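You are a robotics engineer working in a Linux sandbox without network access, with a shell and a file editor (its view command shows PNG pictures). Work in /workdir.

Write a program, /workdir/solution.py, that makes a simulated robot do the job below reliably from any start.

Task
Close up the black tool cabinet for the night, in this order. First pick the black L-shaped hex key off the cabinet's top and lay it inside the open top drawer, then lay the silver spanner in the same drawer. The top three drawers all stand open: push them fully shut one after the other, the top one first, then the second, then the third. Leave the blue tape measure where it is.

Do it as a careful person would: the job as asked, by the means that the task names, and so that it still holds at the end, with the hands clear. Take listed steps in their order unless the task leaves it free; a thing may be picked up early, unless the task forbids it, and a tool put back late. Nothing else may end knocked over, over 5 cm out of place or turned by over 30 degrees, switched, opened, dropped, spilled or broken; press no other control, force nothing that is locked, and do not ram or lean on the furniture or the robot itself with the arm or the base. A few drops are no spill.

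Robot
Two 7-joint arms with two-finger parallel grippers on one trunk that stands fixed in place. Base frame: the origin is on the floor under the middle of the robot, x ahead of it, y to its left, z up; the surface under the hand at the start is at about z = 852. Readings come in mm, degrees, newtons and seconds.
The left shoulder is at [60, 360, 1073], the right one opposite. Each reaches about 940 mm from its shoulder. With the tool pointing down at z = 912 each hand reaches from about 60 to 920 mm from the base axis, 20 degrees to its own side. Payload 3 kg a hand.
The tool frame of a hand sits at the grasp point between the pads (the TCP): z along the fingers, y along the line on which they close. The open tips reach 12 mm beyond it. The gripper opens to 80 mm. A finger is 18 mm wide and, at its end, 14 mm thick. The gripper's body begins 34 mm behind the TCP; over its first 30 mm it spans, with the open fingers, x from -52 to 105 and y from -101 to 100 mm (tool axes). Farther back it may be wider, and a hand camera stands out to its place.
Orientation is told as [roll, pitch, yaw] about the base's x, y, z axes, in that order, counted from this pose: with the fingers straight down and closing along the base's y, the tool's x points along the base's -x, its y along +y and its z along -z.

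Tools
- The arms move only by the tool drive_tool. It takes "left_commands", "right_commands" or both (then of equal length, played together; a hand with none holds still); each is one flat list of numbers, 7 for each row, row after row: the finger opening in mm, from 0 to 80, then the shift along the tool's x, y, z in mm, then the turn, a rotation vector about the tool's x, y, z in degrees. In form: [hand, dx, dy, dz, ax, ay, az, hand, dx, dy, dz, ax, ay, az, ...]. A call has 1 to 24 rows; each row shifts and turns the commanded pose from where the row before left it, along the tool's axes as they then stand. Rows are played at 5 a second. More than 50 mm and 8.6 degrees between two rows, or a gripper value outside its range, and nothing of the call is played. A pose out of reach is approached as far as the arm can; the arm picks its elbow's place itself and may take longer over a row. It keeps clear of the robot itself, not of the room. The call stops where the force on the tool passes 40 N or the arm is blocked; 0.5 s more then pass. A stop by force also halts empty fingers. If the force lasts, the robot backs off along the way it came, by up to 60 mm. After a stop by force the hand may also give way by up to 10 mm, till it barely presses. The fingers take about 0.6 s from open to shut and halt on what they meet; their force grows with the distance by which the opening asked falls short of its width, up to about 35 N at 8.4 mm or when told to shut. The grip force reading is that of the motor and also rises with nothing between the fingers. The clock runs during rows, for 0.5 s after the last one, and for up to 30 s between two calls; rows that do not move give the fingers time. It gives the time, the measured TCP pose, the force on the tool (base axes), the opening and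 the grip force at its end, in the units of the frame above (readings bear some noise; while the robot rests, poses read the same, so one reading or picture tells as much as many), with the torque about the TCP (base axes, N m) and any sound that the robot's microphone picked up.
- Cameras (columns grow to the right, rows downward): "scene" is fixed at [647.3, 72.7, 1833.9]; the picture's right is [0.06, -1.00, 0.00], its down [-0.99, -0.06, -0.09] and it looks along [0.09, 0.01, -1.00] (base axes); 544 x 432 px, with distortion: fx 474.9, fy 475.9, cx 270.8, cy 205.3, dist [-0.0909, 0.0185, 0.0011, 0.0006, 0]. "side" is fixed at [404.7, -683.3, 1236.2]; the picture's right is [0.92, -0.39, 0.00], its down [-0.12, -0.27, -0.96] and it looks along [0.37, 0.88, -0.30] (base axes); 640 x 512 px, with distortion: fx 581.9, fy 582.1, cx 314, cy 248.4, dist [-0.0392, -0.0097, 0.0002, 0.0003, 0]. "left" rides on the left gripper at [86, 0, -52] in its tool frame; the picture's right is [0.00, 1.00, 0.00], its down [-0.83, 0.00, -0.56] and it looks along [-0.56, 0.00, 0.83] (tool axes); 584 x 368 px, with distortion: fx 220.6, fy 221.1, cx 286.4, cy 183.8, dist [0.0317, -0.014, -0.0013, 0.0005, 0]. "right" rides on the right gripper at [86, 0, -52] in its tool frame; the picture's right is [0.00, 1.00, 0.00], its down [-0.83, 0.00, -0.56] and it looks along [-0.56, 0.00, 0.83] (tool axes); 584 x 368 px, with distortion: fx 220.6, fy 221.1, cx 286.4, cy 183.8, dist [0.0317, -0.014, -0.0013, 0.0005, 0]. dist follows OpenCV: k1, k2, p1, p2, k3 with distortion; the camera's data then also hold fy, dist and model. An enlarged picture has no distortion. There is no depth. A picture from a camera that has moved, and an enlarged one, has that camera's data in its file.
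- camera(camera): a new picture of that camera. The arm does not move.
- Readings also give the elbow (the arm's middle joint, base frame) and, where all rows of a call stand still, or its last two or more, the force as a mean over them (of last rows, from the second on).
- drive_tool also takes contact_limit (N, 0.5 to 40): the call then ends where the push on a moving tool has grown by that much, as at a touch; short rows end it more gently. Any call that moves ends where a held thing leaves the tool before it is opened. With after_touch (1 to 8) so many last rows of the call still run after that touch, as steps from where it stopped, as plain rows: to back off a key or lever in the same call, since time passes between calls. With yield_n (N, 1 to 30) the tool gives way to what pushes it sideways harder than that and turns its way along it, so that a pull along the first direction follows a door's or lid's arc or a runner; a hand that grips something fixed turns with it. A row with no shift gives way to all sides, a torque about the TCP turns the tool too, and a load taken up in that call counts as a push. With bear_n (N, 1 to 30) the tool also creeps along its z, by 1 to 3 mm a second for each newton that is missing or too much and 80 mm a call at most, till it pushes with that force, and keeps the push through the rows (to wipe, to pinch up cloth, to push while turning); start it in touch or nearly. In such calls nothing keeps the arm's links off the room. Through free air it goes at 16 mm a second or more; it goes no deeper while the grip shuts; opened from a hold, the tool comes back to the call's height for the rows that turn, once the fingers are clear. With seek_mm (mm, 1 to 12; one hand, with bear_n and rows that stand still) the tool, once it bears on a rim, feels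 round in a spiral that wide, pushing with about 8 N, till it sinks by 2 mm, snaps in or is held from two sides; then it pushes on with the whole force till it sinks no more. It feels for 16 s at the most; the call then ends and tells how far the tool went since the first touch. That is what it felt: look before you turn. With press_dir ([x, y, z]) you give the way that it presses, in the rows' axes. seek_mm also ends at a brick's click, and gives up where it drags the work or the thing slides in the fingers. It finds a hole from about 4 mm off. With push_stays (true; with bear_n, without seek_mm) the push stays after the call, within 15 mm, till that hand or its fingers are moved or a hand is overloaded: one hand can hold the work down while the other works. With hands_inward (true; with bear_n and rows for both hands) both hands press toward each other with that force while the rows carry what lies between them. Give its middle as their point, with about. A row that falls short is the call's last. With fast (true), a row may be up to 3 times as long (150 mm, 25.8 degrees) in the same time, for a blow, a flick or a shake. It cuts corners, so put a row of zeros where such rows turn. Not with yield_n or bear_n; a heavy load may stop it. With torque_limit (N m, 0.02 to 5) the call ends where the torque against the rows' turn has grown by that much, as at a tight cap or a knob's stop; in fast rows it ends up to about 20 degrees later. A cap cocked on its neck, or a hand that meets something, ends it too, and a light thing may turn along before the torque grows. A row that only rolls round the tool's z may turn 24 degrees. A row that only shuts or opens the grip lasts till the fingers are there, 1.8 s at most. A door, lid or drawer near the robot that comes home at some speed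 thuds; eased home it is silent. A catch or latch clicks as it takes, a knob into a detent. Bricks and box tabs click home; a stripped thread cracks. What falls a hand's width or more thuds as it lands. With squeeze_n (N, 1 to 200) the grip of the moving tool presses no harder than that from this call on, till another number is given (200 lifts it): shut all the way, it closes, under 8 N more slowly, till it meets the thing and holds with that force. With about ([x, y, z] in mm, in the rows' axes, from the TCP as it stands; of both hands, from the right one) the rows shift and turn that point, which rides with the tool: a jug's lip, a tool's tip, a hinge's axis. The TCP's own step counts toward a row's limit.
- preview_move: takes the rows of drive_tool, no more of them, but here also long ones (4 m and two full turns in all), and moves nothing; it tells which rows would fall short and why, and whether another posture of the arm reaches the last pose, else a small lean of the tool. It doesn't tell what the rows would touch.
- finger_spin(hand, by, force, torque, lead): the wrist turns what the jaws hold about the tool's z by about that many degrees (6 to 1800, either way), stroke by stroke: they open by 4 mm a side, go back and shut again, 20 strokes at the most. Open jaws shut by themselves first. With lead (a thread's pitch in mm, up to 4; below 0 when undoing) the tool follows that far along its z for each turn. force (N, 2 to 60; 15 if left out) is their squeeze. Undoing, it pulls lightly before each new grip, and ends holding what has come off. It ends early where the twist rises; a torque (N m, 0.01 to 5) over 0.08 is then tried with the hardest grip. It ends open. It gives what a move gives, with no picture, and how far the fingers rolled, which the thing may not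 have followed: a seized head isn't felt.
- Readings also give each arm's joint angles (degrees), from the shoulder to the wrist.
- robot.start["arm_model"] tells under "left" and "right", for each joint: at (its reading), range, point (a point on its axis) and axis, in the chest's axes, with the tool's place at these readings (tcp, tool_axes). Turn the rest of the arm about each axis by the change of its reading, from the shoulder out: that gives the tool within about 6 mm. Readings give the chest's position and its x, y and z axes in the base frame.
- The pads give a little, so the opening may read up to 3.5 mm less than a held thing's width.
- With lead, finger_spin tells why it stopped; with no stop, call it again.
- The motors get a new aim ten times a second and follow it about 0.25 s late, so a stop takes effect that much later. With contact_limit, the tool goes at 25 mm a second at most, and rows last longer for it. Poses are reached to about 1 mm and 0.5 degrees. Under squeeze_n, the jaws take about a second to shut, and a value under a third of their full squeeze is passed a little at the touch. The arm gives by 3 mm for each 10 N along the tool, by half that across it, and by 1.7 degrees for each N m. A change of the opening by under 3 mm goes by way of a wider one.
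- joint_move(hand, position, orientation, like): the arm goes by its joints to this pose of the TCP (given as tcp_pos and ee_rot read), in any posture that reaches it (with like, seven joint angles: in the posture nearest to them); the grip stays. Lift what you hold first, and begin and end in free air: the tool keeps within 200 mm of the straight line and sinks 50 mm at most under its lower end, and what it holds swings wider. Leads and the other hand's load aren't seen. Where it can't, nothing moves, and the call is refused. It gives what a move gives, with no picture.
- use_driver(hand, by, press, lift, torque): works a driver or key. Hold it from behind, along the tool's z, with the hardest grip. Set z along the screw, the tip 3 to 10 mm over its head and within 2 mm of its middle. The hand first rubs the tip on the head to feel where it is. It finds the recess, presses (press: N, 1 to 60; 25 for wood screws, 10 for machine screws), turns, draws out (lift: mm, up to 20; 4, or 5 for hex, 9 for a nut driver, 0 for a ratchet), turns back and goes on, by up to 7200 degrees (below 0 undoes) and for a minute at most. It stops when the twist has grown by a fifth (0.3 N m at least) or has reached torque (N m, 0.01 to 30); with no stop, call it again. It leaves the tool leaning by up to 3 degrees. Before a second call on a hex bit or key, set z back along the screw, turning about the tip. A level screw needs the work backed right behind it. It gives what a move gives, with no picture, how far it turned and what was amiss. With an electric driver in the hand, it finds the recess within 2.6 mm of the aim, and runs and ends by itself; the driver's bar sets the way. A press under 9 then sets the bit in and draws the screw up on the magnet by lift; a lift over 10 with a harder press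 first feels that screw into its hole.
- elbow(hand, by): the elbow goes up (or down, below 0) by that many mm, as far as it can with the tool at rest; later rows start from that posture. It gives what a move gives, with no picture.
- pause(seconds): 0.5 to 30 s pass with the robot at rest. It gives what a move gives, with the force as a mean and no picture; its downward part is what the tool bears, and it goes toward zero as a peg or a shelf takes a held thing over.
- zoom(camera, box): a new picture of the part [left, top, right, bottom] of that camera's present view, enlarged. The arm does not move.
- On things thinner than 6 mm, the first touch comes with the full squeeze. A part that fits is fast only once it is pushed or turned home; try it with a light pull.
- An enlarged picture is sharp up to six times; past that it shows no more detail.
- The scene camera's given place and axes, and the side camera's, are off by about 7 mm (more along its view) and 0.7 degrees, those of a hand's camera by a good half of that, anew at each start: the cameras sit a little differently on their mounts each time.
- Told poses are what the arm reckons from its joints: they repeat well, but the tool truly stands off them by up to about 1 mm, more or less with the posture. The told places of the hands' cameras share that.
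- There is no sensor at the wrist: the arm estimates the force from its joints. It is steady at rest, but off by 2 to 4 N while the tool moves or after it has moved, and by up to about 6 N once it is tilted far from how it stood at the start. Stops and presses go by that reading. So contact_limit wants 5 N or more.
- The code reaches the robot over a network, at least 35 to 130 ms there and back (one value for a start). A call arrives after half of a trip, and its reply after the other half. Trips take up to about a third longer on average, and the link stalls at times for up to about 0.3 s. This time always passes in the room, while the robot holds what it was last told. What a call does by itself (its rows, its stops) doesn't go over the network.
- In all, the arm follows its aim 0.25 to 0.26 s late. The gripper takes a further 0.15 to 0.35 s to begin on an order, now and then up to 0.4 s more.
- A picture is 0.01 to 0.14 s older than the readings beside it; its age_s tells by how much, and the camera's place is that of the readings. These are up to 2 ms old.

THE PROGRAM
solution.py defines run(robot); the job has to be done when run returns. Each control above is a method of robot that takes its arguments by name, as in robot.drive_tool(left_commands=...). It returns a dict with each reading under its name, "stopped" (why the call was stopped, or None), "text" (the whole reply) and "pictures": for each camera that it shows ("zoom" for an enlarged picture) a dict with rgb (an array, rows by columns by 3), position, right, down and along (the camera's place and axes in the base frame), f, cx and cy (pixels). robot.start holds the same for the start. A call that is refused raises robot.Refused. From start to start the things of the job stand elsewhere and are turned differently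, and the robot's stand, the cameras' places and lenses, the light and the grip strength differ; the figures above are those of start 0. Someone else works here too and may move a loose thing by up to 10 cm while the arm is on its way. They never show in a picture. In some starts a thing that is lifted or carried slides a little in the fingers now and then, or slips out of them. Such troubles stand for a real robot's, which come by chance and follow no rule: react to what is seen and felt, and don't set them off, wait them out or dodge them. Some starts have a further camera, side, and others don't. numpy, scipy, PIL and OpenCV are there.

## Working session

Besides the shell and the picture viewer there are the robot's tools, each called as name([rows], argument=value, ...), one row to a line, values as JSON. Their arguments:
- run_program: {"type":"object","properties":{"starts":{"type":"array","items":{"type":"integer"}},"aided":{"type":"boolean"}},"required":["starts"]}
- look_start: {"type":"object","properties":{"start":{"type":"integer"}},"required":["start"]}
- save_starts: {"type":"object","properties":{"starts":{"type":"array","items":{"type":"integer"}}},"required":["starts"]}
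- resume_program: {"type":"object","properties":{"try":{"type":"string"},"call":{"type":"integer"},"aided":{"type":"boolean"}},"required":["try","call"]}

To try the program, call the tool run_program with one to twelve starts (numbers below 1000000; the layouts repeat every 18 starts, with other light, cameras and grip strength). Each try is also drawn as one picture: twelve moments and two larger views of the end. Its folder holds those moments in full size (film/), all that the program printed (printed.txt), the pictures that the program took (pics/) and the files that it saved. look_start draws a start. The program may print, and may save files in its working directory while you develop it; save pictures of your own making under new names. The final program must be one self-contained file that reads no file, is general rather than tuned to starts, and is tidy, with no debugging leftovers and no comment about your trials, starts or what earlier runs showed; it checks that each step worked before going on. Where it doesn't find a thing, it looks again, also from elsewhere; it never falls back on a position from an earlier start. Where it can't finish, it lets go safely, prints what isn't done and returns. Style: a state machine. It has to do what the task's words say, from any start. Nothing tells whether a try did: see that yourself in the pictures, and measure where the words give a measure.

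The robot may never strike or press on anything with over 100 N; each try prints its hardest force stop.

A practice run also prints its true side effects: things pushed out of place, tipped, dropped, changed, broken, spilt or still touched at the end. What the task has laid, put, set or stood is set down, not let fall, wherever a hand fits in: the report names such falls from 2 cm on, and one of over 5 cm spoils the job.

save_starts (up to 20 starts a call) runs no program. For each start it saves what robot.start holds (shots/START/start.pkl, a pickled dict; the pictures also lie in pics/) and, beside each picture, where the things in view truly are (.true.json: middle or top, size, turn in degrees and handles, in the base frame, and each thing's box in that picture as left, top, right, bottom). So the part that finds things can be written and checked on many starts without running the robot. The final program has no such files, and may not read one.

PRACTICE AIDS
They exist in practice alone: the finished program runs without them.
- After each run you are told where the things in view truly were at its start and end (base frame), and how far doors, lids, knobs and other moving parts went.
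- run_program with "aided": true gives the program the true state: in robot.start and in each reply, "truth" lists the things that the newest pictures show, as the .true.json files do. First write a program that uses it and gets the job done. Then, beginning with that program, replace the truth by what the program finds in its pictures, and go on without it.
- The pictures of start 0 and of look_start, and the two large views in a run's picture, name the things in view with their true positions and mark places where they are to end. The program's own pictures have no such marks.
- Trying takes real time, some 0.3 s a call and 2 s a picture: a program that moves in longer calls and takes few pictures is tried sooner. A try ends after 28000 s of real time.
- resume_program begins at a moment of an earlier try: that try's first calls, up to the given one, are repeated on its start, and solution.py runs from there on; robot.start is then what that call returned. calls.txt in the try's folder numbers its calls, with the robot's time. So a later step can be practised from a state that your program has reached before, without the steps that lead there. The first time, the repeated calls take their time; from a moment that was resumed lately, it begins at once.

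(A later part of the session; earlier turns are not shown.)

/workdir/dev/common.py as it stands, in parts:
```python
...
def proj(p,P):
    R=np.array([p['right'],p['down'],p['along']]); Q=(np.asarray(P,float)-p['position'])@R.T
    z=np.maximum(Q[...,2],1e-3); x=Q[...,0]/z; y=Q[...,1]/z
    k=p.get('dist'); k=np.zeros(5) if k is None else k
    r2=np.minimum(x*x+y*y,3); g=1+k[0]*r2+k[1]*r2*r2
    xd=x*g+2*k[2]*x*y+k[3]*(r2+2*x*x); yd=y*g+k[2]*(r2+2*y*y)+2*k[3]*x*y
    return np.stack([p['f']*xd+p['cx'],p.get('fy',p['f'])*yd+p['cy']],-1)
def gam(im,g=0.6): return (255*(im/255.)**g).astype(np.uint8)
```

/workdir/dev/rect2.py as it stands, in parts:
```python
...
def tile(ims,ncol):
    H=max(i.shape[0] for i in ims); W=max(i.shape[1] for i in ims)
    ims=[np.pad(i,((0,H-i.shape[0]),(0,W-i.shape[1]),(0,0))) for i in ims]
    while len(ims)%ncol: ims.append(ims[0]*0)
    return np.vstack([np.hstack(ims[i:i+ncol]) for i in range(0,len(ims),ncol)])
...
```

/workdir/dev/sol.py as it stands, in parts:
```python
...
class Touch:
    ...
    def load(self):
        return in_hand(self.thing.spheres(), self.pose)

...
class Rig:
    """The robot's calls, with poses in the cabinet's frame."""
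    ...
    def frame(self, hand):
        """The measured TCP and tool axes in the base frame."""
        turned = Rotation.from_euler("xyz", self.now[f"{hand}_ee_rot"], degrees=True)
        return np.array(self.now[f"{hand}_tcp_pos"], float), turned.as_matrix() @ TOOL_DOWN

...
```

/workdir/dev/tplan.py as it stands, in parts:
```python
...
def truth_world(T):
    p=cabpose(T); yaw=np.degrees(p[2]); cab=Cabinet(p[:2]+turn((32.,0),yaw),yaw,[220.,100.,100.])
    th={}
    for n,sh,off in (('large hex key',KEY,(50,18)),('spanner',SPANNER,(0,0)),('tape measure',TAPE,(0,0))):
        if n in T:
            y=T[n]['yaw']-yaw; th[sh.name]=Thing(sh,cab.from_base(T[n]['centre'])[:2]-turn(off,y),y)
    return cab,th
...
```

View /workdir/dev/m1.png

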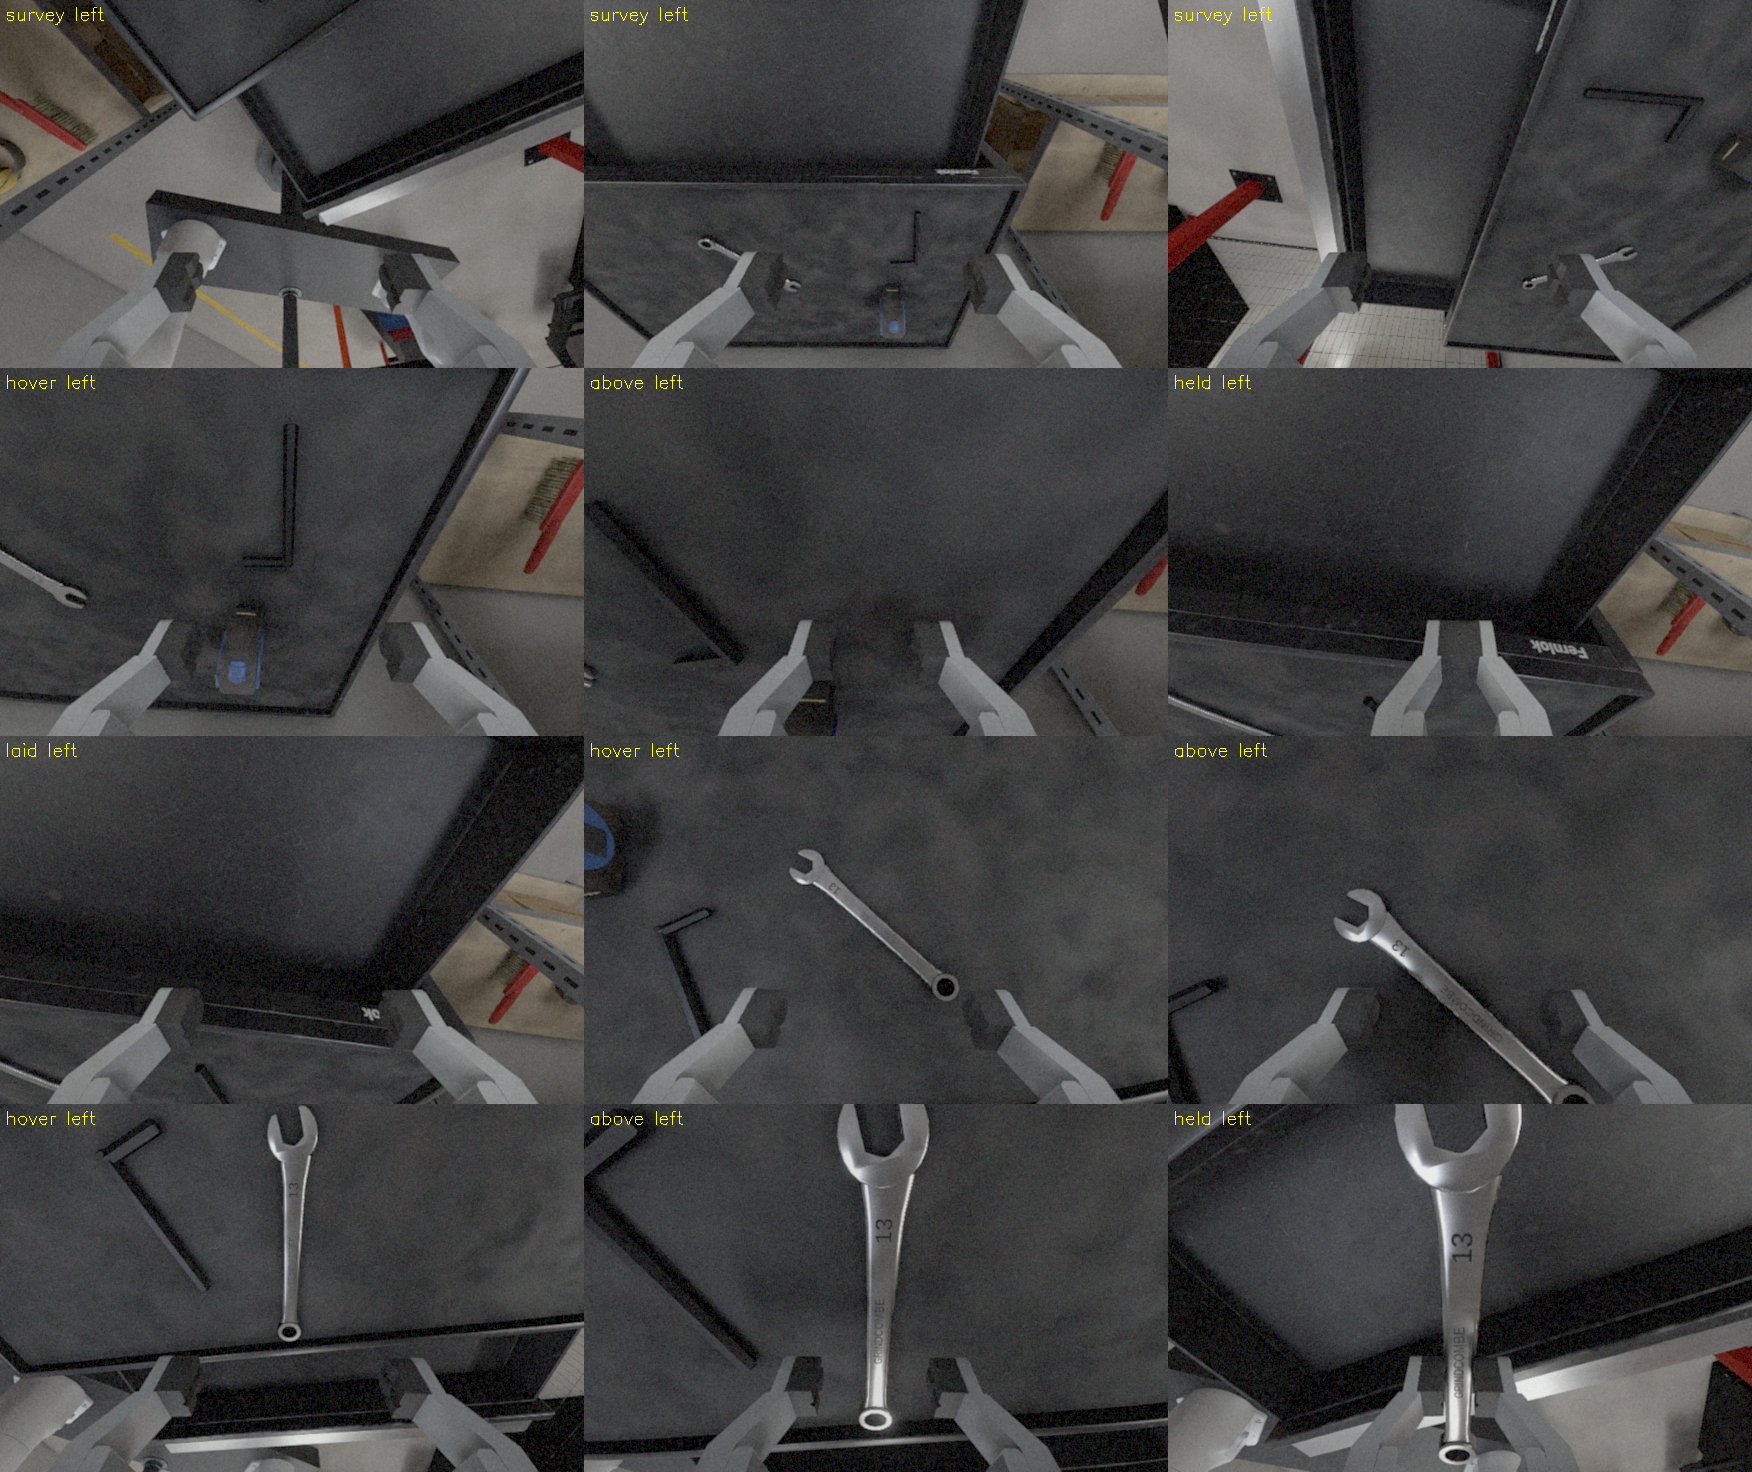

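```bash
cd /workdir/dev; python3 - <<'E'
from rect2 import *
P=pickle.load(open('../runs/003_start0/pics.pkl','rb'))
print({k:v for k,v in P[0]['pic'].items() if k!='rgb'}); print({k:v for k,v in P[1]['pic'].items() if k!='rgb'})
ims=[]
for i in (11,22):
    im=gam(P[i]['pic']['rgb'])[230:368,30:554,::-1]; ims.append(cv2.resize(im,None,fx=3,fy=3,interpolation=cv2.INTER_CUBIC))
for s,h in ((1,'left'),(3,'right')):
    d,T=load(s); im=gam(d['pictures'][h]['rgb'])[230:368,30:554,::-1]; ims.append(cv2.resize(im,None,fx=3,fy=3,interpolation=cv2.INTER_CUBIC))
cv2.imwrite('m1.png',tile(ims,1))
import sol
for s in range(18):
    d,T=load(s)
    class R: start=d
    rig=sol.Rig(R)
    for h in ('left','right'):
        p=d['pictures'][h]; pos,ax=rig.frame(h)
        print(s,h,p['rgb'].shape,((p['position']-pos)@ax).round(1),(np.array(p['along'])@ax).round(3),(np.array(p['right'])@ax).round(3),round(p['f'],1),round(p['cx'],1),round(p['cy'],1),np.round(p['dist'],3))
E
```

```text
{'position': array([ 647.3,   72.7, 1833.9]), 'right': array([ 0.0556, -0.9985,  0.    ]), 'down': array([-0.9943, -0.0554, -0.0915]), 'along': array([ 0.0913,  0.0051, -0.9958]), 'f': 474.9, 'cx': 270.8, 'cy': 205.3, 'fy': 475.9, 'dist': array([-0.0909,  0.0185,  0.0011,  0.0006,  0.    ]), 'model': 'radial', 'age_s': 0.115}
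{'position': array([ 647.3,   72.7, 1833.9]), 'right': array([ 0.0556, -0.9985,  0.    ]), 'down': array([-0.9943, -0.0554, -0.0915]), 'along': array([ 0.0913,  0.0051, -0.9958]), 'f': 838.0, 'cx': 253.3, 'cy': 403.7, 'age_s': 0.082}
0 left (368, 584, 3) [ 86.3   0.  -51.9] [-0.563  0.002  0.827] [ 0.     1.    -0.002] 220.6 286.4 183.8 [ 0.032 -0.014 -0.001  0.     0.   ]
0 right (368, 584, 3) [ 86.9   0.3 -52. ] [-0.562  0.003  0.827] [ 0.002  1.    -0.002] 220.6 286.4 183.8 [ 0.032 -0.014 -0.001  0.     0.   ]
1 left (368, 584, 3) [ 86.5  -0.2 -52.1] [-0.563 -0.     0.826] [-0.  1.  0.] 220.6 286.4 183.8 [ 0.032 -0.014 -0.001  0.     0.   ]
1 right (368, 584, 3) [ 86.8  -0.2 -52. ] [-0.563  0.001  0.827] [ 0.001  1.    -0.001] 220.6 286.4 183.8 [ 0.032 -0.014 -0.001  0.     0.   ]
2 left (368, 584, 3) [ 85.8  -0.3 -51.3] [-0.562  0.002  0.827] [ 0.     1.    -0.002] 220.6 286.4 183.8 [ 0.032 -0.014 -0.001  0.     0.   ]
2 right (368, 584, 3) [ 86.6  -0.4 -51.9] [-0.563  0.002  0.827] [-0.     1.    -0.002] 220.6 286.4 183.8 [ 0.032 -0.014 -0.001  0.     0.   ]
3 left (368, 584, 3) [ 86.5   0.1 -52.4] [-0.561  0.002  0.828] [ 0.     1.    -0.002] 220.6 286.4 183.8 [ 0.032 -0.014 -0.001  0.     0.   ]
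3 right (368, 584, 3) [ 87.   0. -52.] [-0.561  0.002  0.828] [ 0.001  1.    -0.002] 220.6 286.4 183.8 [ 0.032 -0.014 -0.001  0.     0.   ]
4 left (368, 584, 3) [ 86.2  -0.2 -52. ] [-0.563 -0.001  0.827] [0.    1.    0.001] 220.6 286.4 183.8 [ 0.032 -0.014 -0.001  0.     0.   ]
4 right (368, 584, 3) [ 86.   -0.2 -52.1] [-0.563 -0.002  0.827] [-0.     1.     0.002] 220.6 286.4 183.8 [ 0.032 -0.014 -0.001  0.     0.   ]
5 left (368, 584, 3) [ 86.2   0.2 -52.4] [-0.561 -0.002  0.828] [-0.002  1.     0.001] 220.6 286.4 183.8 [ 0.032 -0.014 -0.001  0.     0.   ]
5 right (368, 584, 3) [ 85.7   0.  -51.7] [-0.561 -0.001  0.828] [-0.002  1.     0.   ] 220.6 286.4 183.8 [ 0.032 -0.014 -0.001  0.     0.   ]
6 left (368, 584, 3) [ 86.6  -0.2 -51.9] [-0.561  0.001  0.828] [0.002 1.    0.   ] 220.6 286.4 183.8 [ 0.032 -0.014 -0.001  0.     0.   ]
6 right (368, 584, 3) [ 86.6   0.2 -51.4] [-0.562  0.001  0.827] [0.002 1.    0.   ] 220.6 286.4 183.8 [ 0.032 -0.014 -0.001  0.     0.   ]
7 left (368, 584, 3) [ 86.4  -0.1 -51.9] [-0.562  0.001  0.827] [ 0.002  1.    -0.   ] 220.6 286.4 183.8 [ 0.032 -0.014 -0.001  0.     0.   ]
7 right (368, 584, 3) [ 86.8  -0.6 -51.8] [-0.561  0.002  0.827] [ 0.002  1.    -0.001] 220.6 286.4 183.8 [ 0.032 -0.014 -0.001  0.     0.   ]
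8 left (368, 584, 3) [ 86.6   0.1 -52.2] [-0.563 -0.     0.827] [-0.  1.  0.] 220.6 286.4 183.8 [ 0.032 -0.014 -0.001  0.     0.   ]
8 right (368, 584, 3) [ 86.7   0.5 -51.6] [-0.563 -0.     0.827] [-0.  1.  0.] 220.6 286.4 183.8 [ 0.032 -0.014 -0.001  0.     0.   ]
9 left (368, 584, 3) [ 86.3   0.  -52.3] [-0.562 -0.001  0.827] [-0.001  1.     0.   ] 220.6 286.4 183.8 [ 0.032 -0.014 -0.001  0.     0.   ]
9 right (368, 584, 3) [ 86.1   0.6 -52. ] [-0.562 -0.002  0.827] [-0.002  1.     0.001] 220.6 286.4 183.8 [ 0.032 -0.014 -0.001  0.     0.   ]
10 left (368, 584, 3) [ 86.4  -0.3 -52.4] [-0.563  0.001  0.827] [-0.001  1.    -0.002] 220.6 286.4 183.8 [ 0.032 -0.014 -0.001  0.     0.   ]
10 right (368, 584, 3) [ 86.6  -0.9 -51.7] [-0.562  0.     0.827] [-0.001  1.    -0.001] 220.6 286.4 183.8 [ 0.032 -0.014 -0.001  0.     0.   ]
11 left (368, 584, 3) [ 86.5   0.2 -52.2] [-0.562 -0.001  0.827] [0.    1.    0.001] 220.6 286.4 183.8 [ 0.032 -0.014 -0.001  0.     0.   ]
11 right (368, 584, 3) [ 86.1   0.2 -51.9] [-0.562 -0.001  0.827] [-0.001  1.     0.001] 220.6 286.4 183.8 [ 0.032 -0.014 -0.001  0.     0.   ]
12 left (368, 584, 3) [ 86.4   0.1 -52.1] [-0.562 -0.     0.827] [-0.  1.  0.] 220.6 286.4 183.8 [ 0.032 -0.014 -0.001  0.     0.   ]
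12 right (368, 584, 3) [ 86.3   0.4 -52. ] [-0.561 -0.     0.828] [-0.001  1.    -0.   ] 220.6 286.4 183.8 [ 0.032 -0.014 -0.001  0.     0.   ]
13 left (368, 584, 3) [ 86.2   0.1 -52.2] [-0.563  0.002  0.826] [ 0.002  1.    -0.002] 220.6 286.4 183.8 [ 0.032 -0.014 -0.001  0.     0.   ]
13 right (368, 584, 3) [ 86.1   0.1 -52. ] [-0.563  0.002  0.827] [ 0.001  1.    -0.002] 220.6 286.4 183.8 [ 0.032 -0.014 -0.001  0.     0.   ]
14 left (368, 584, 3) [ 86.1  -0.1 -52.3] [-0.563  0.001  0.826] [ 0.001  1.    -0.   ] 220.6 286.4 183.8 [ 0.032 -0.014 -0.001  0.     0.   ]
14 right (368, 584, 3) [ 85.8  -0.4 -51.6] [-0.563  0.001  0.827] [ 0.001  1.    -0.   ] 220.6 286.4 183.8 [ 0.032 -0.014 -0.001  0.     0.   ]
15 left (368, 584, 3) [ 85.8   0.  -51.4] [-0.562  0.002  0.827] [ 0.003  1.    -0.001] 220.6 286.4 183.8 [ 0.032 -0.014 -0.001  0.     0.   ]
15 right (368, 584, 3) [ 86.2   0.3 -52. ] [-0.562  0.001  0.827] [ 0.002  1.    -0.   ] 220.6 286.4 183.8 [ 0.032 -0.014 -0.001  0.     0.   ]
16 left (368, 584, 3) [ 86.1  -0.1 -52.2] [-0.563 -0.     0.826] [-0.  1.  0.] 220.6 286.4 183.8 [ 0.032 -0.014 -0.001  0.     0.   ]
16 right (368, 584, 3) [ 85.9  -0.6 -51.5] [-0.562  0.001  0.827] [ 0.001  1.    -0.001] 220.6 286.4 183.8 [ 0.032 -0.014 -0.001  0.     0.   ]
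17 left (368, 584, 3) [ 86.2   0.  -52.5] [-0.561 -0.001  0.828] [-0.001  1.     0.001] 220.6 286.4 183.8 [ 0.032 -0.014 -0.001  0.     0.   ]
17 right (368, 584, 3) [ 85.9  -0.1 -52. ] [-0.561 -0.001  0.828] [-0.     1.     0.001] 220.6 286.4 183.8 [ 0.032 -0.014 -0.001  0.     0.   ]
```

View /workdir/dev/m1.png

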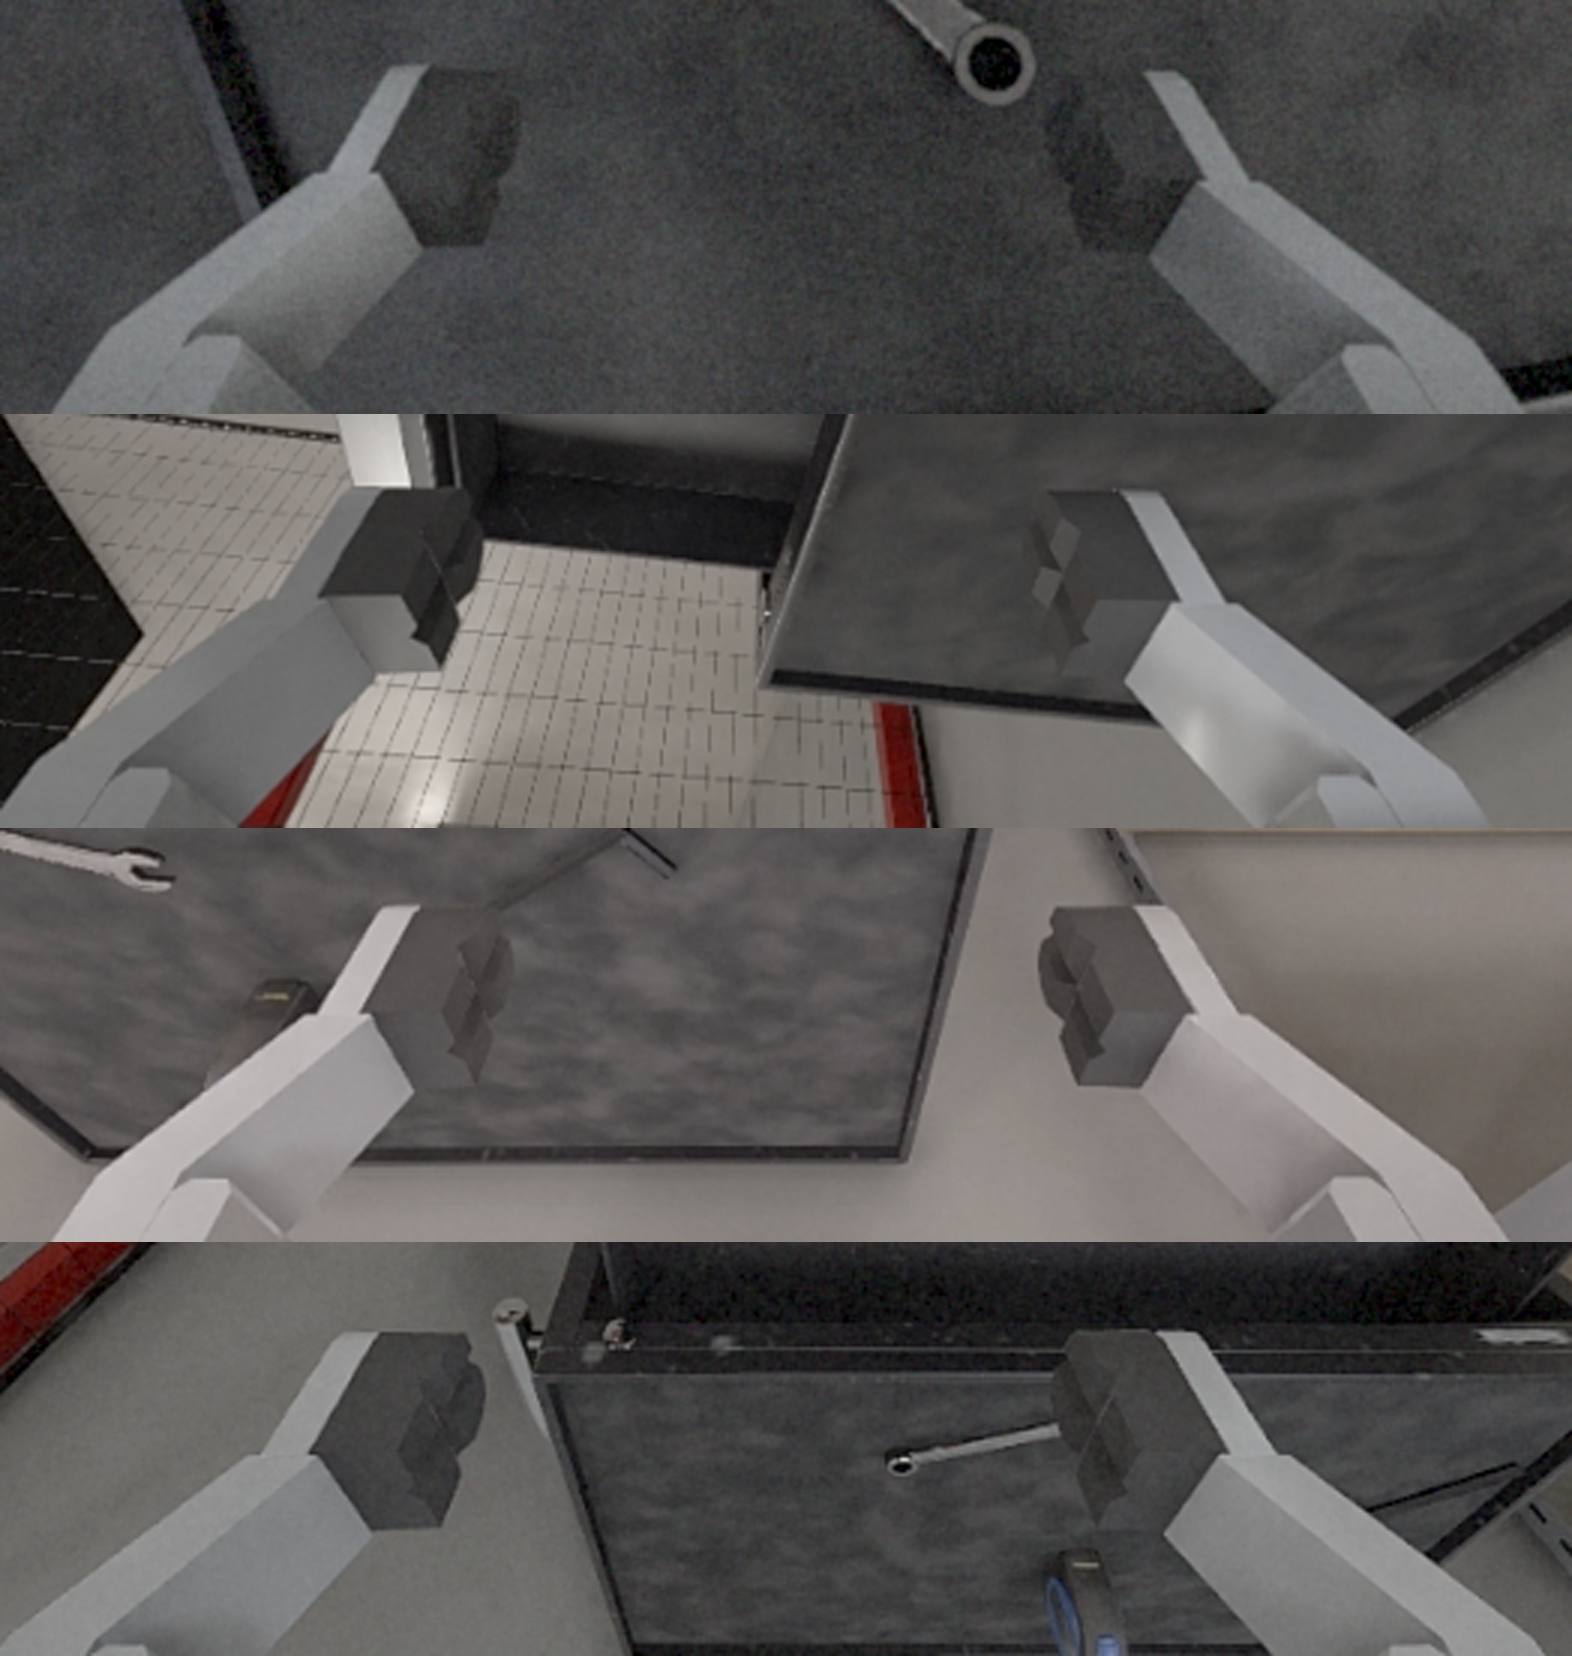

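save_starts(starts=[18,19,20,21,22,23,24,25,26,27,28,29,30,31,32,33,34,35,36,37])

```text
shots/18: start.pkl, pics/000_scene.true.json, pics/000_right.true.json, pics/000_left.true.json, pics/000_side.true.json
shots/19: start.pkl, pics/000_scene.true.json, pics/000_right.true.json, pics/000_left.true.json, pics/000_side.true.json
shots/20: start.pkl, pics/000_scene.true.json, pics/000_right.true.json, pics/000_left.true.json, pics/000_side.true.json
shots/21: start.pkl, pics/000_scene.true.json, pics/000_right.true.json, pics/000_left.true.json, pics/000_side.true.json
shots/22: start.pkl, pics/000_scene.true.json, pics/000_right.true.json, pics/000_left.true.json, pics/000_side.true.json
shots/23: start.pkl, pics/000_scene.true.json, pics/000_right.true.json, pics/000_left.true.json, pics/000_side.true.json
shots/24: start.pkl, pics/000_scene.true.json, pics/000_right.true.json, pics/000_left.true.json, pics/000_side.true.json
shots/25: start.pkl, pics/000_scene.true.json, pics/000_right.true.json, pics/000_left.true.json, pics/000_side.true.json
shots/26: start.pkl, pics/000_scene.true.json, pics/000_right.true.json, pics/000_left.true.json, pics/000_side.true.json
shots/27: start.pkl, pics/000_scene.true.json, pics/000_right.true.json, pics/000_left.true.json, pics/000_side.true.json
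shots/28: start.pkl, pics/000_scene.true.json, pics/000_right.true.json, pics/000_left.true.json, pics/000_side.true.json
shots/29: start.pkl, pics/000_scene.true.json, pics/000_right.true.json, pics/000_left.true.json, pics/000_side.true.json
shots/30: start.pkl, pics/000_scene.true.json, pics/000_right.true.json, pics/000_left.true.json, pics/000_side.true.json
shots/31: start.pkl, pics/000_scene.true.json, pics/000_right.true.json, pics/000_left.true.json, pics/000_side.true.json
shots/32: start.pkl, pics/000_scene.true.json, pics/000_right.true.json, pics/000_left.true.json, pics/000_side.true.json
shots/33: start.pkl, pics/000_scene.true.json, pics/000_right.true.json, pics/000_left.true.json, pics/000_side.true.json
shots/34: start.pkl, pics/000_scene.true.json, pics/000_right.true.json, pics/000_left.true.json, pics/000_side.true.json
shots/35: start.pkl, pics/000_scene.true.json, pics/000_right.true.json, pics/000_left.true.json, pics/000_side.true.json
shots/36: start.pkl, pics/000_scene.true.json, pics/000_right.true.json, pics/000_left.true.json, pics/000_side.true.json
shots/37: start.pkl, pics/000_scene.true.json, pics/000_right.true.json, pics/000_left.true.json, pics/000_side.true.json
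```

save_starts(starts=[38,39,40,41,42,43,44,45,46,47,48,49,50,51,52,53,54,55,56,57])

```text
shots/38: start.pkl, pics/000_scene.true.json, pics/000_right.true.json, pics/000_left.true.json, pics/000_side.true.json
shots/39: start.pkl, pics/000_scene.true.json, pics/000_right.true.json, pics/000_left.true.json, pics/000_side.true.json
shots/40: start.pkl, pics/000_scene.true.json, pics/000_right.true.json, pics/000_left.true.json, pics/000_side.true.json
shots/41: start.pkl, pics/000_scene.true.json, pics/000_right.true.json, pics/000_left.true.json, pics/000_side.true.json
shots/42: start.pkl, pics/000_scene.true.json, pics/000_right.true.json, pics/000_left.true.json, pics/000_side.true.json
shots/43: start.pkl, pics/000_scene.true.json, pics/000_right.true.json, pics/000_left.true.json, pics/000_side.true.json
shots/44: start.pkl, pics/000_scene.true.json, pics/000_right.true.json, pics/000_left.true.json, pics/000_side.true.json
shots/45: start.pkl, pics/000_scene.true.json, pics/000_right.true.json, pics/000_left.true.json, pics/000_side.true.json
shots/46: start.pkl, pics/000_scene.true.json, pics/000_right.true.json, pics/000_left.true.json, pics/000_side.true.json
shots/47: start.pkl, pics/000_scene.true.json, pics/000_right.true.json, pics/000_left.true.json, pics/000_side.true.json
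shots/48: start.pkl, pics/000_scene.true.json, pics/000_right.true.json, pics/000_left.true.json, pics/000_side.true.json
shots/49: start.pkl, pics/000_scene.true.json, pics/000_right.true.json, pics/000_left.true.json, pics/000_side.true.json
shots/50: start.pkl, pics/000_scene.true.json, pics/000_right.true.json, pics/000_left.true.json, pics/000_side.true.json
shots/51: start.pkl, pics/000_scene.true.json, pics/000_right.true.json, pics/000_left.true.json, pics/000_side.true.json
shots/52: start.pkl, pics/000_scene.true.json, pics/000_right.true.json, pics/000_left.true.json, pics/000_side.true.json
shots/53: start.pkl, pics/000_scene.true.json, pics/000_right.true.json, pics/000_left.true.json, pics/000_side.true.json
shots/54: start.pkl, pics/000_scene.true.json, pics/000_right.true.json, pics/000_left.true.json, pics/000_side.true.json
shots/55: start.pkl, pics/000_scene.true.json, pics/000_right.true.json, pics/000_left.true.json, pics/000_side.true.json
shots/56: start.pkl, pics/000_scene.true.json, pics/000_right.true.json, pics/000_left.true.json, pics/000_side.true.json
shots/57: start.pkl, pics/000_scene.true.json, pics/000_right.true.json, pics/000_left.true.json, pics/000_side.true.json
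```

```bash
cd /workdir/dev; python3 - <<'E'
from tplan import *
from rect2 import tile
for s in (0,18,36,54,3,21,39,57,5,23,41):
    d,T=load(s); cab,th=truth_world(T); p=d['pictures']['scene']
    print(s,cab.at.round(),cab.yaw,[(k[:3],t.at.round().tolist(),round(t.yaw)) for k,t in th.items()],p['position'],p['rgb'].shape,p['f'],d['pictures']['left']['f'],d['pictures']['left']['rgb'].shape,list(d['pictures']),d['left_tcp_pos'],[t['now'] for t in T.values() if 'now' in t])
print([s for s in range(58) if 'side' not in load(s)[0]['pictures']])
ims=[cv2.resize(load(s)[0]['pictures']['scene']['rgb'][:,:,::-1],(272,216),interpolation=cv2.INTER_AREA) for s in range(18,54)]
cv2.imwrite('m1.png',tile(ims,6))
E
```

```text
0 [764.  56.] 45.0 [('hex', [152.0, 230.0], -174), ('spa', [163.0, -25.0], 42), ('tap', [250.0, 195.0], -180)] [ 647.3   72.7 1833.9] (432, 544, 3) 474.9 220.6 (368, 584, 3) ['scene', 'right', 'left', 'side'] [479.9, 186.1, 1196.8] [220.0, 100.0, 100.0]
18 [764.  56.] 45.0 [('hex', [152.0, 230.0], -174), ('spa', [163.0, -25.0], 42), ('tap', [250.0, 195.0], -180)] [ 698.9  -95.2 1829.4] (432, 544, 3) 391.8 220.6 (368, 584, 3) ['scene', 'right', 'left', 'side'] [456.9, 264.6, 1247.9] [220.0, 100.0, 100.0]
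36 [763.  56.] 45.0 [('hex', [152.0, 230.0], -174), ('spa', [163.0, -25.0], 41), ('tap', [250.0, 194.0], -180)] [ 651.4   34.2 1832.6] (432, 544, 3) 371.9 220.6 (368, 584, 3) ['scene', 'right', 'left', 'side'] [546.7, 226.8, 1197.7] [220.0, 100.0, 100.0]
54 [764.  56.] 45.0 [('hex', [152.0, 230.0], -174), ('spa', [163.0, -25.0], 42), ('tap', [250.0, 195.0], -180)] [ 522.1   64.2 1815.2] (432, 544, 3) 433.8 220.6 (368, 584, 3) ['scene', 'right', 'left', 'side'] [504.0, 216.6, 1217.1] [220.0, 100.0, 100.0]
3 [780.   0.] 0.0 [('hex', [185.0, 240.0], 133), ('spa', [77.0, -38.0], 112)] [ 667.1 -214.1 1936.3] (432, 544, 3) 416.3 220.6 (368, 584, 3) ['scene', 'right', 'left', 'side'] [357.3, 656.4, 1145.0] [220.0, 100.0, 100.0]
21 [780.   0.] 0.0 [('hex', [185.0, 240.0], 133), ('spa', [77.0, -38.0], 112)] [ 653.7  -63.3 2194.1] (432, 544, 3) 514.0 220.6 (368, 584, 3) ['scene', 'right', 'left', 'side'] [608.6, 255.9, 1146.4] [220.0, 100.0, 100.0]
39 [780.   0.] 0.0 [('hex', [185.0, 241.0], 133), ('spa', [77.0, -38.0], 112)] [ 678.3  103.1 2017.9] (432, 544, 3) 524.1 220.6 (368, 584, 3) ['scene', 'right', 'left', 'side'] [356.7, 656.7, 1169.1] [220.0, 100.0, 100.0]
57 [780.   0.] 0.0 [('hex', [185.0, 240.0], 133), ('spa', [77.0, -38.0], 112)] [ 476.5   80.5 1805.5] (432, 544, 3) 448.9 220.6 (368, 584, 3) ['scene', 'right', 'left', 'side'] [599.1, 273.0, 1199.0] [220.0, 100.0]
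5 [ 481. -481.] -45.0 [('hex', [262.0, 100.0], 223), ('spa', [32.0, -147.0], -84), ('tap', [250.0, -88.0], 180)] [ 543.3 -341.3 1866.7] (432, 544, 3) 518.0 220.6 (368, 584, 3) ['scene', 'right', 'left', 'side'] [478.0, -81.8, 1149.4] [220.0, 100.0, 100.0]
23 [ 481. -481.] -45.0 [('hex', [262.0, 100.0], 223), ('spa', [32.0, -147.0], -84), ('tap', [250.0, -88.0], 180)] [ 185.7 -572.5 1867.8] (432, 544, 3) 353.3 220.6 (368, 584, 3) ['scene', 'right', 'left', 'side'] [514.9, -53.2, 1255.2] [220.0, 100.0, 100.0]
41 [ 481. -481.] -45.0 [('hex', [262.0, 100.0], 223), ('spa', [32.0, -147.0], -84), ('tap', [250.0, -88.0], 180)] [ 648.  -222.3 1810.3] (432, 544, 3) 390.2 220.6 (368, 584, 3) ['scene', 'right', 'left', 'side'] [333.6, -39.8, 1147.6] [220.0, 100.0, 100.0]
[]
```

View /workdir/dev/m1.png

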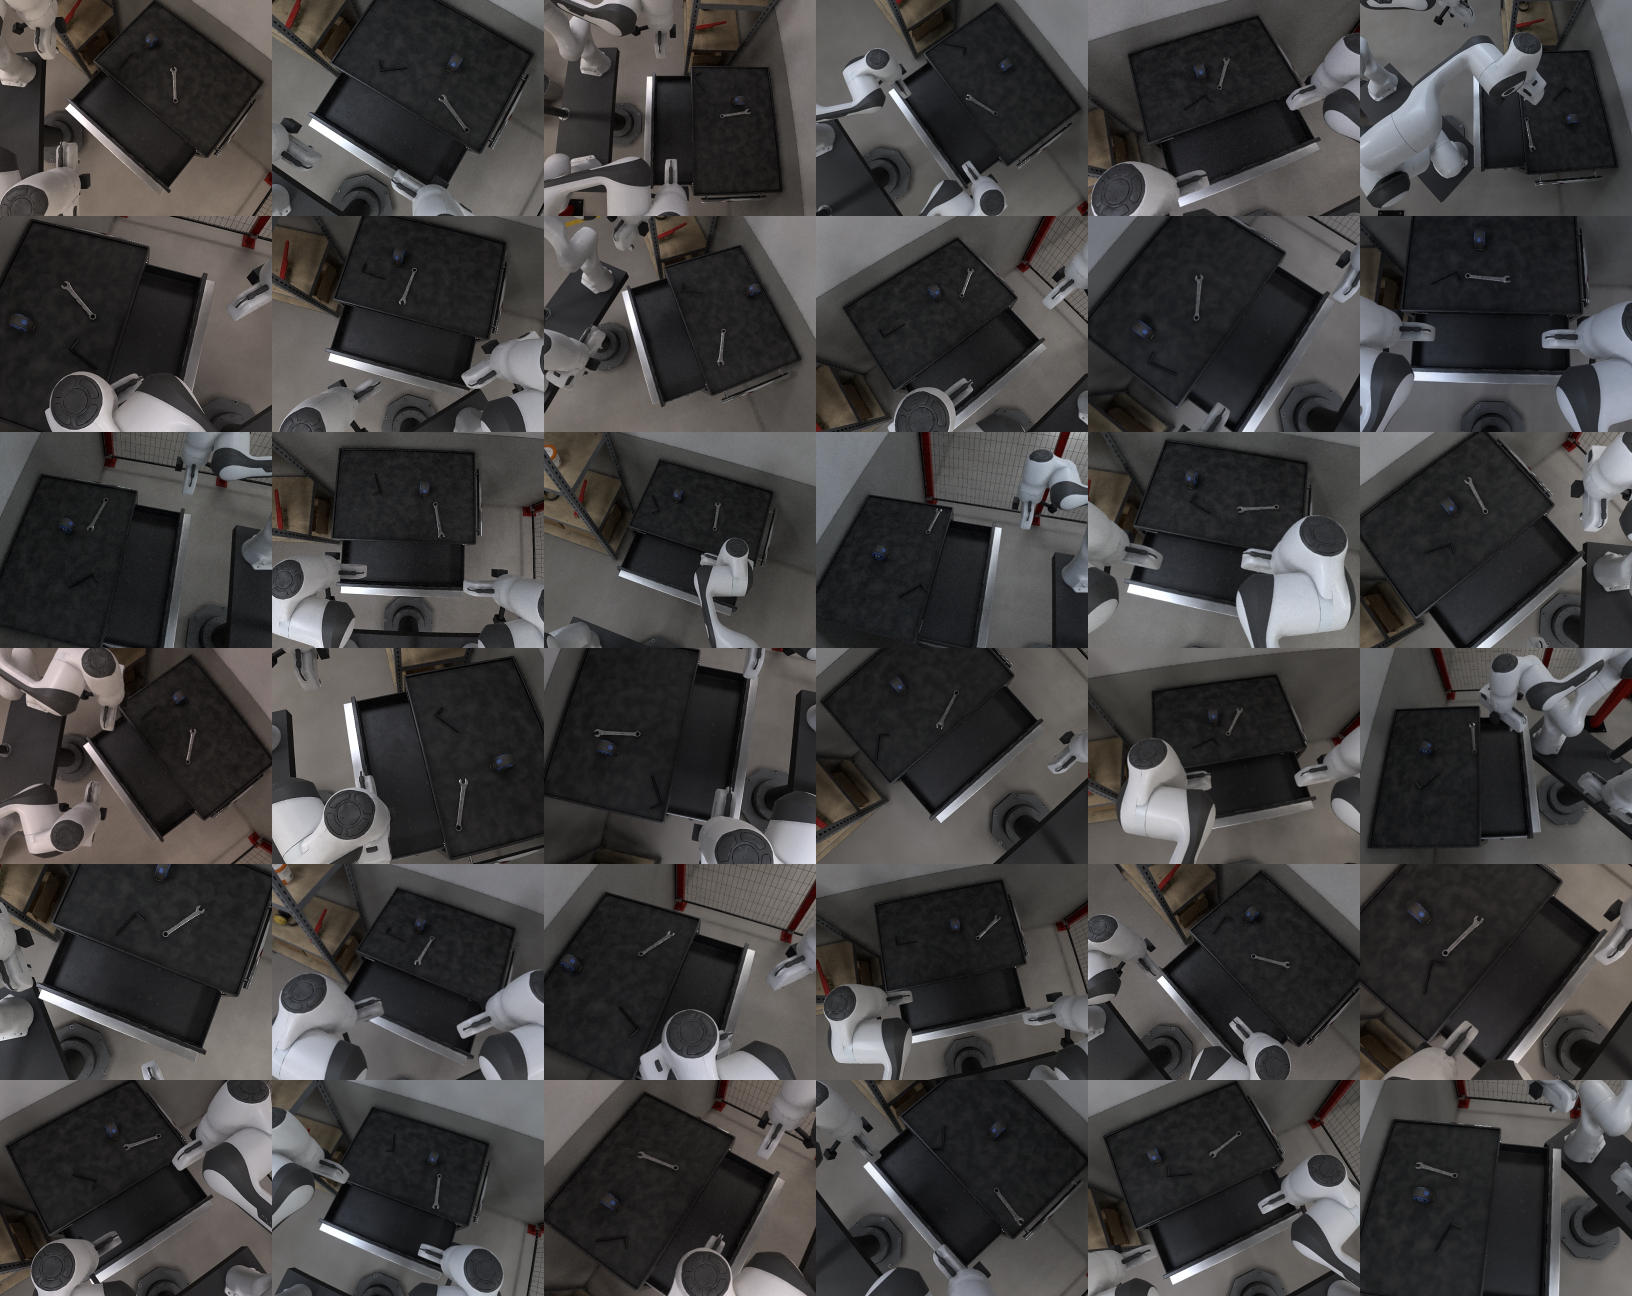

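```bash
cd /workdir/dev; python3 - <<'E'
from common import *
d,T=load(3); print(list(T)); d,T=load(0); print(list(T)); print(T['tape measure']); print(T['large hex key']); print(T['spanner'])
for s in range(18):
    d,T=load(s); print(s,[ (n,T[n]['size']) for n in T if n in('large hex key','spanner') or 'tape' in n])
E
python3 - <<'E'
import sys; sys.path.insert(0,'/workdir/dev')
from rect2 import *
ims=[]
for s in (0,2,4,8,12,16):
    d,T=load(s); t=T['tape measure']
    for c in ('scene','left','right','side'):
        p=d['pictures'][c]; u=proj(p,np.array(t['centre'])); dist=np.linalg.norm(np.array(t['centre'])-p['position']); r=p['f']*60/dist*(1.5 if c in('left','right') else 1)
        M=np.array([[r/110,0,u[0]-r],[0,r/110,u[1]-r]]); ims.append(gam(cv2.warpAffine(p['rgb'],M,(220,220),flags=cv2.INTER_CUBIC|cv2.WARP_INVERSE_MAP))[:,:,::-1])
cv2.imwrite('/workdir/dev/m1.png',tile(ims,8))
E
```

```text
['large hex key', 'top tool cabinet drawer inside', 'spanner', 'top tool cabinet drawer', 'second tool cabinet drawer', 'third tool cabinet drawer']
['large hex key', 'top tool cabinet drawer inside', 'spanner', 'top tool cabinet drawer', 'second tool cabinet drawer', 'third tool cabinet drawer', 'tape measure']
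{'name': 'tape measure', 'centre': [803.0, 371.0, 993.0], 'size': [72.0, 32.0, 67.0], 'yaw': -135.0, 'tilt': 1, 'foot_top_z': [960.0, 1027.0], 'box': [360, 258, 387, 304]}
{'name': 'large hex key', 'centre': [691.0, 276.0, 965.0], 'size': [109.0, 45.0, 9.0], 'yaw': -129.0, 'tilt': 0, 'foot_top_z': [960.0, 969.0], 'box': [321, 209, 366, 251]}
{'name': 'spanner', 'centre': [897.0, 154.0, 964.0], 'size': [174.0, 30.0, 9.0], 'yaw': 87.0, 'tilt': 1, 'foot_top_z': [958.0, 969.0], 'handles': [[897.0, 155.0, 964.0]], 'box': [235, 288, 310, 298]}
0 [('large hex key', [109.0, 45.0, 9.0]), ('spanner', [174.0, 30.0, 9.0]), ('tape measure', [72.0, 32.0, 67.0])]
1 [('large hex key', [109.0, 45.0, 9.0]), ('spanner', [174.0, 30.0, 9.0])]
2 [('large hex key', [109.0, 45.0, 9.0]), ('spanner', [174.0, 30.0, 9.0])]
3 [('large hex key', [109.0, 45.0, 9.0]), ('spanner', [174.0, 30.0, 9.0])]
4 [('large hex key', [109.0, 45.0, 9.0]), ('spanner', [174.0, 30.0, 9.0]), ('tape measure', [72.0, 32.0, 67.0])]
5 [('large hex key', [109.0, 45.0, 9.0]), ('spanner', [174.0, 30.0, 9.0]), ('tape measure', [72.0, 32.0, 67.0])]
6 [('large hex key', [109.0, 45.0, 9.0]), ('spanner', [174.0, 30.0, 9.0])]
7 [('large hex key', [109.0, 45.0, 9.0]), ('spanner', [174.0, 30.0, 9.0])]
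8 [('large hex key', [109.0, 45.0, 9.0]), ('spanner', [174.0, 30.0, 9.0])]
9 [('large hex key', [109.0, 45.0, 9.0]), ('spanner', [174.0, 30.0, 9.0])]
10 [('large hex key', [109.0, 45.0, 9.0]), ('spanner', [174.0, 30.0, 9.0])]
11 [('large hex key', [109.0, 45.0, 9.0]), ('spanner', [174.0, 30.0, 9.0])]
12 [('large hex key', [109.0, 45.0, 9.0]), ('spanner', [174.0, 30.0, 9.0])]
13 [('large hex key', [109.0, 45.0, 9.0]), ('spanner', [174.0, 30.0, 9.0]), ('tape measure', [72.0, 32.0, 67.0])]
14 [('large hex key', [109.0, 45.0, 9.0]), ('spanner', [174.0, 30.0, 9.0]), ('tape measure', [72.0, 32.0, 67.0])]
15 [('large hex key', [109.0, 45.0, 9.0]), ('spanner', [174.0, 30.0, 9.0])]
16 [('large hex key', [109.0, 45.0, 9.0]), ('spanner', [174.0, 30.0, 9.0])]
17 [('large hex key', [109.0, 45.0, 9.0]), ('spanner', [174.0, 30.0, 9.0])]Traceback (most recent call last):
  File "<stdin>", line 5, in <module>
KeyError: 'tape measure'
```

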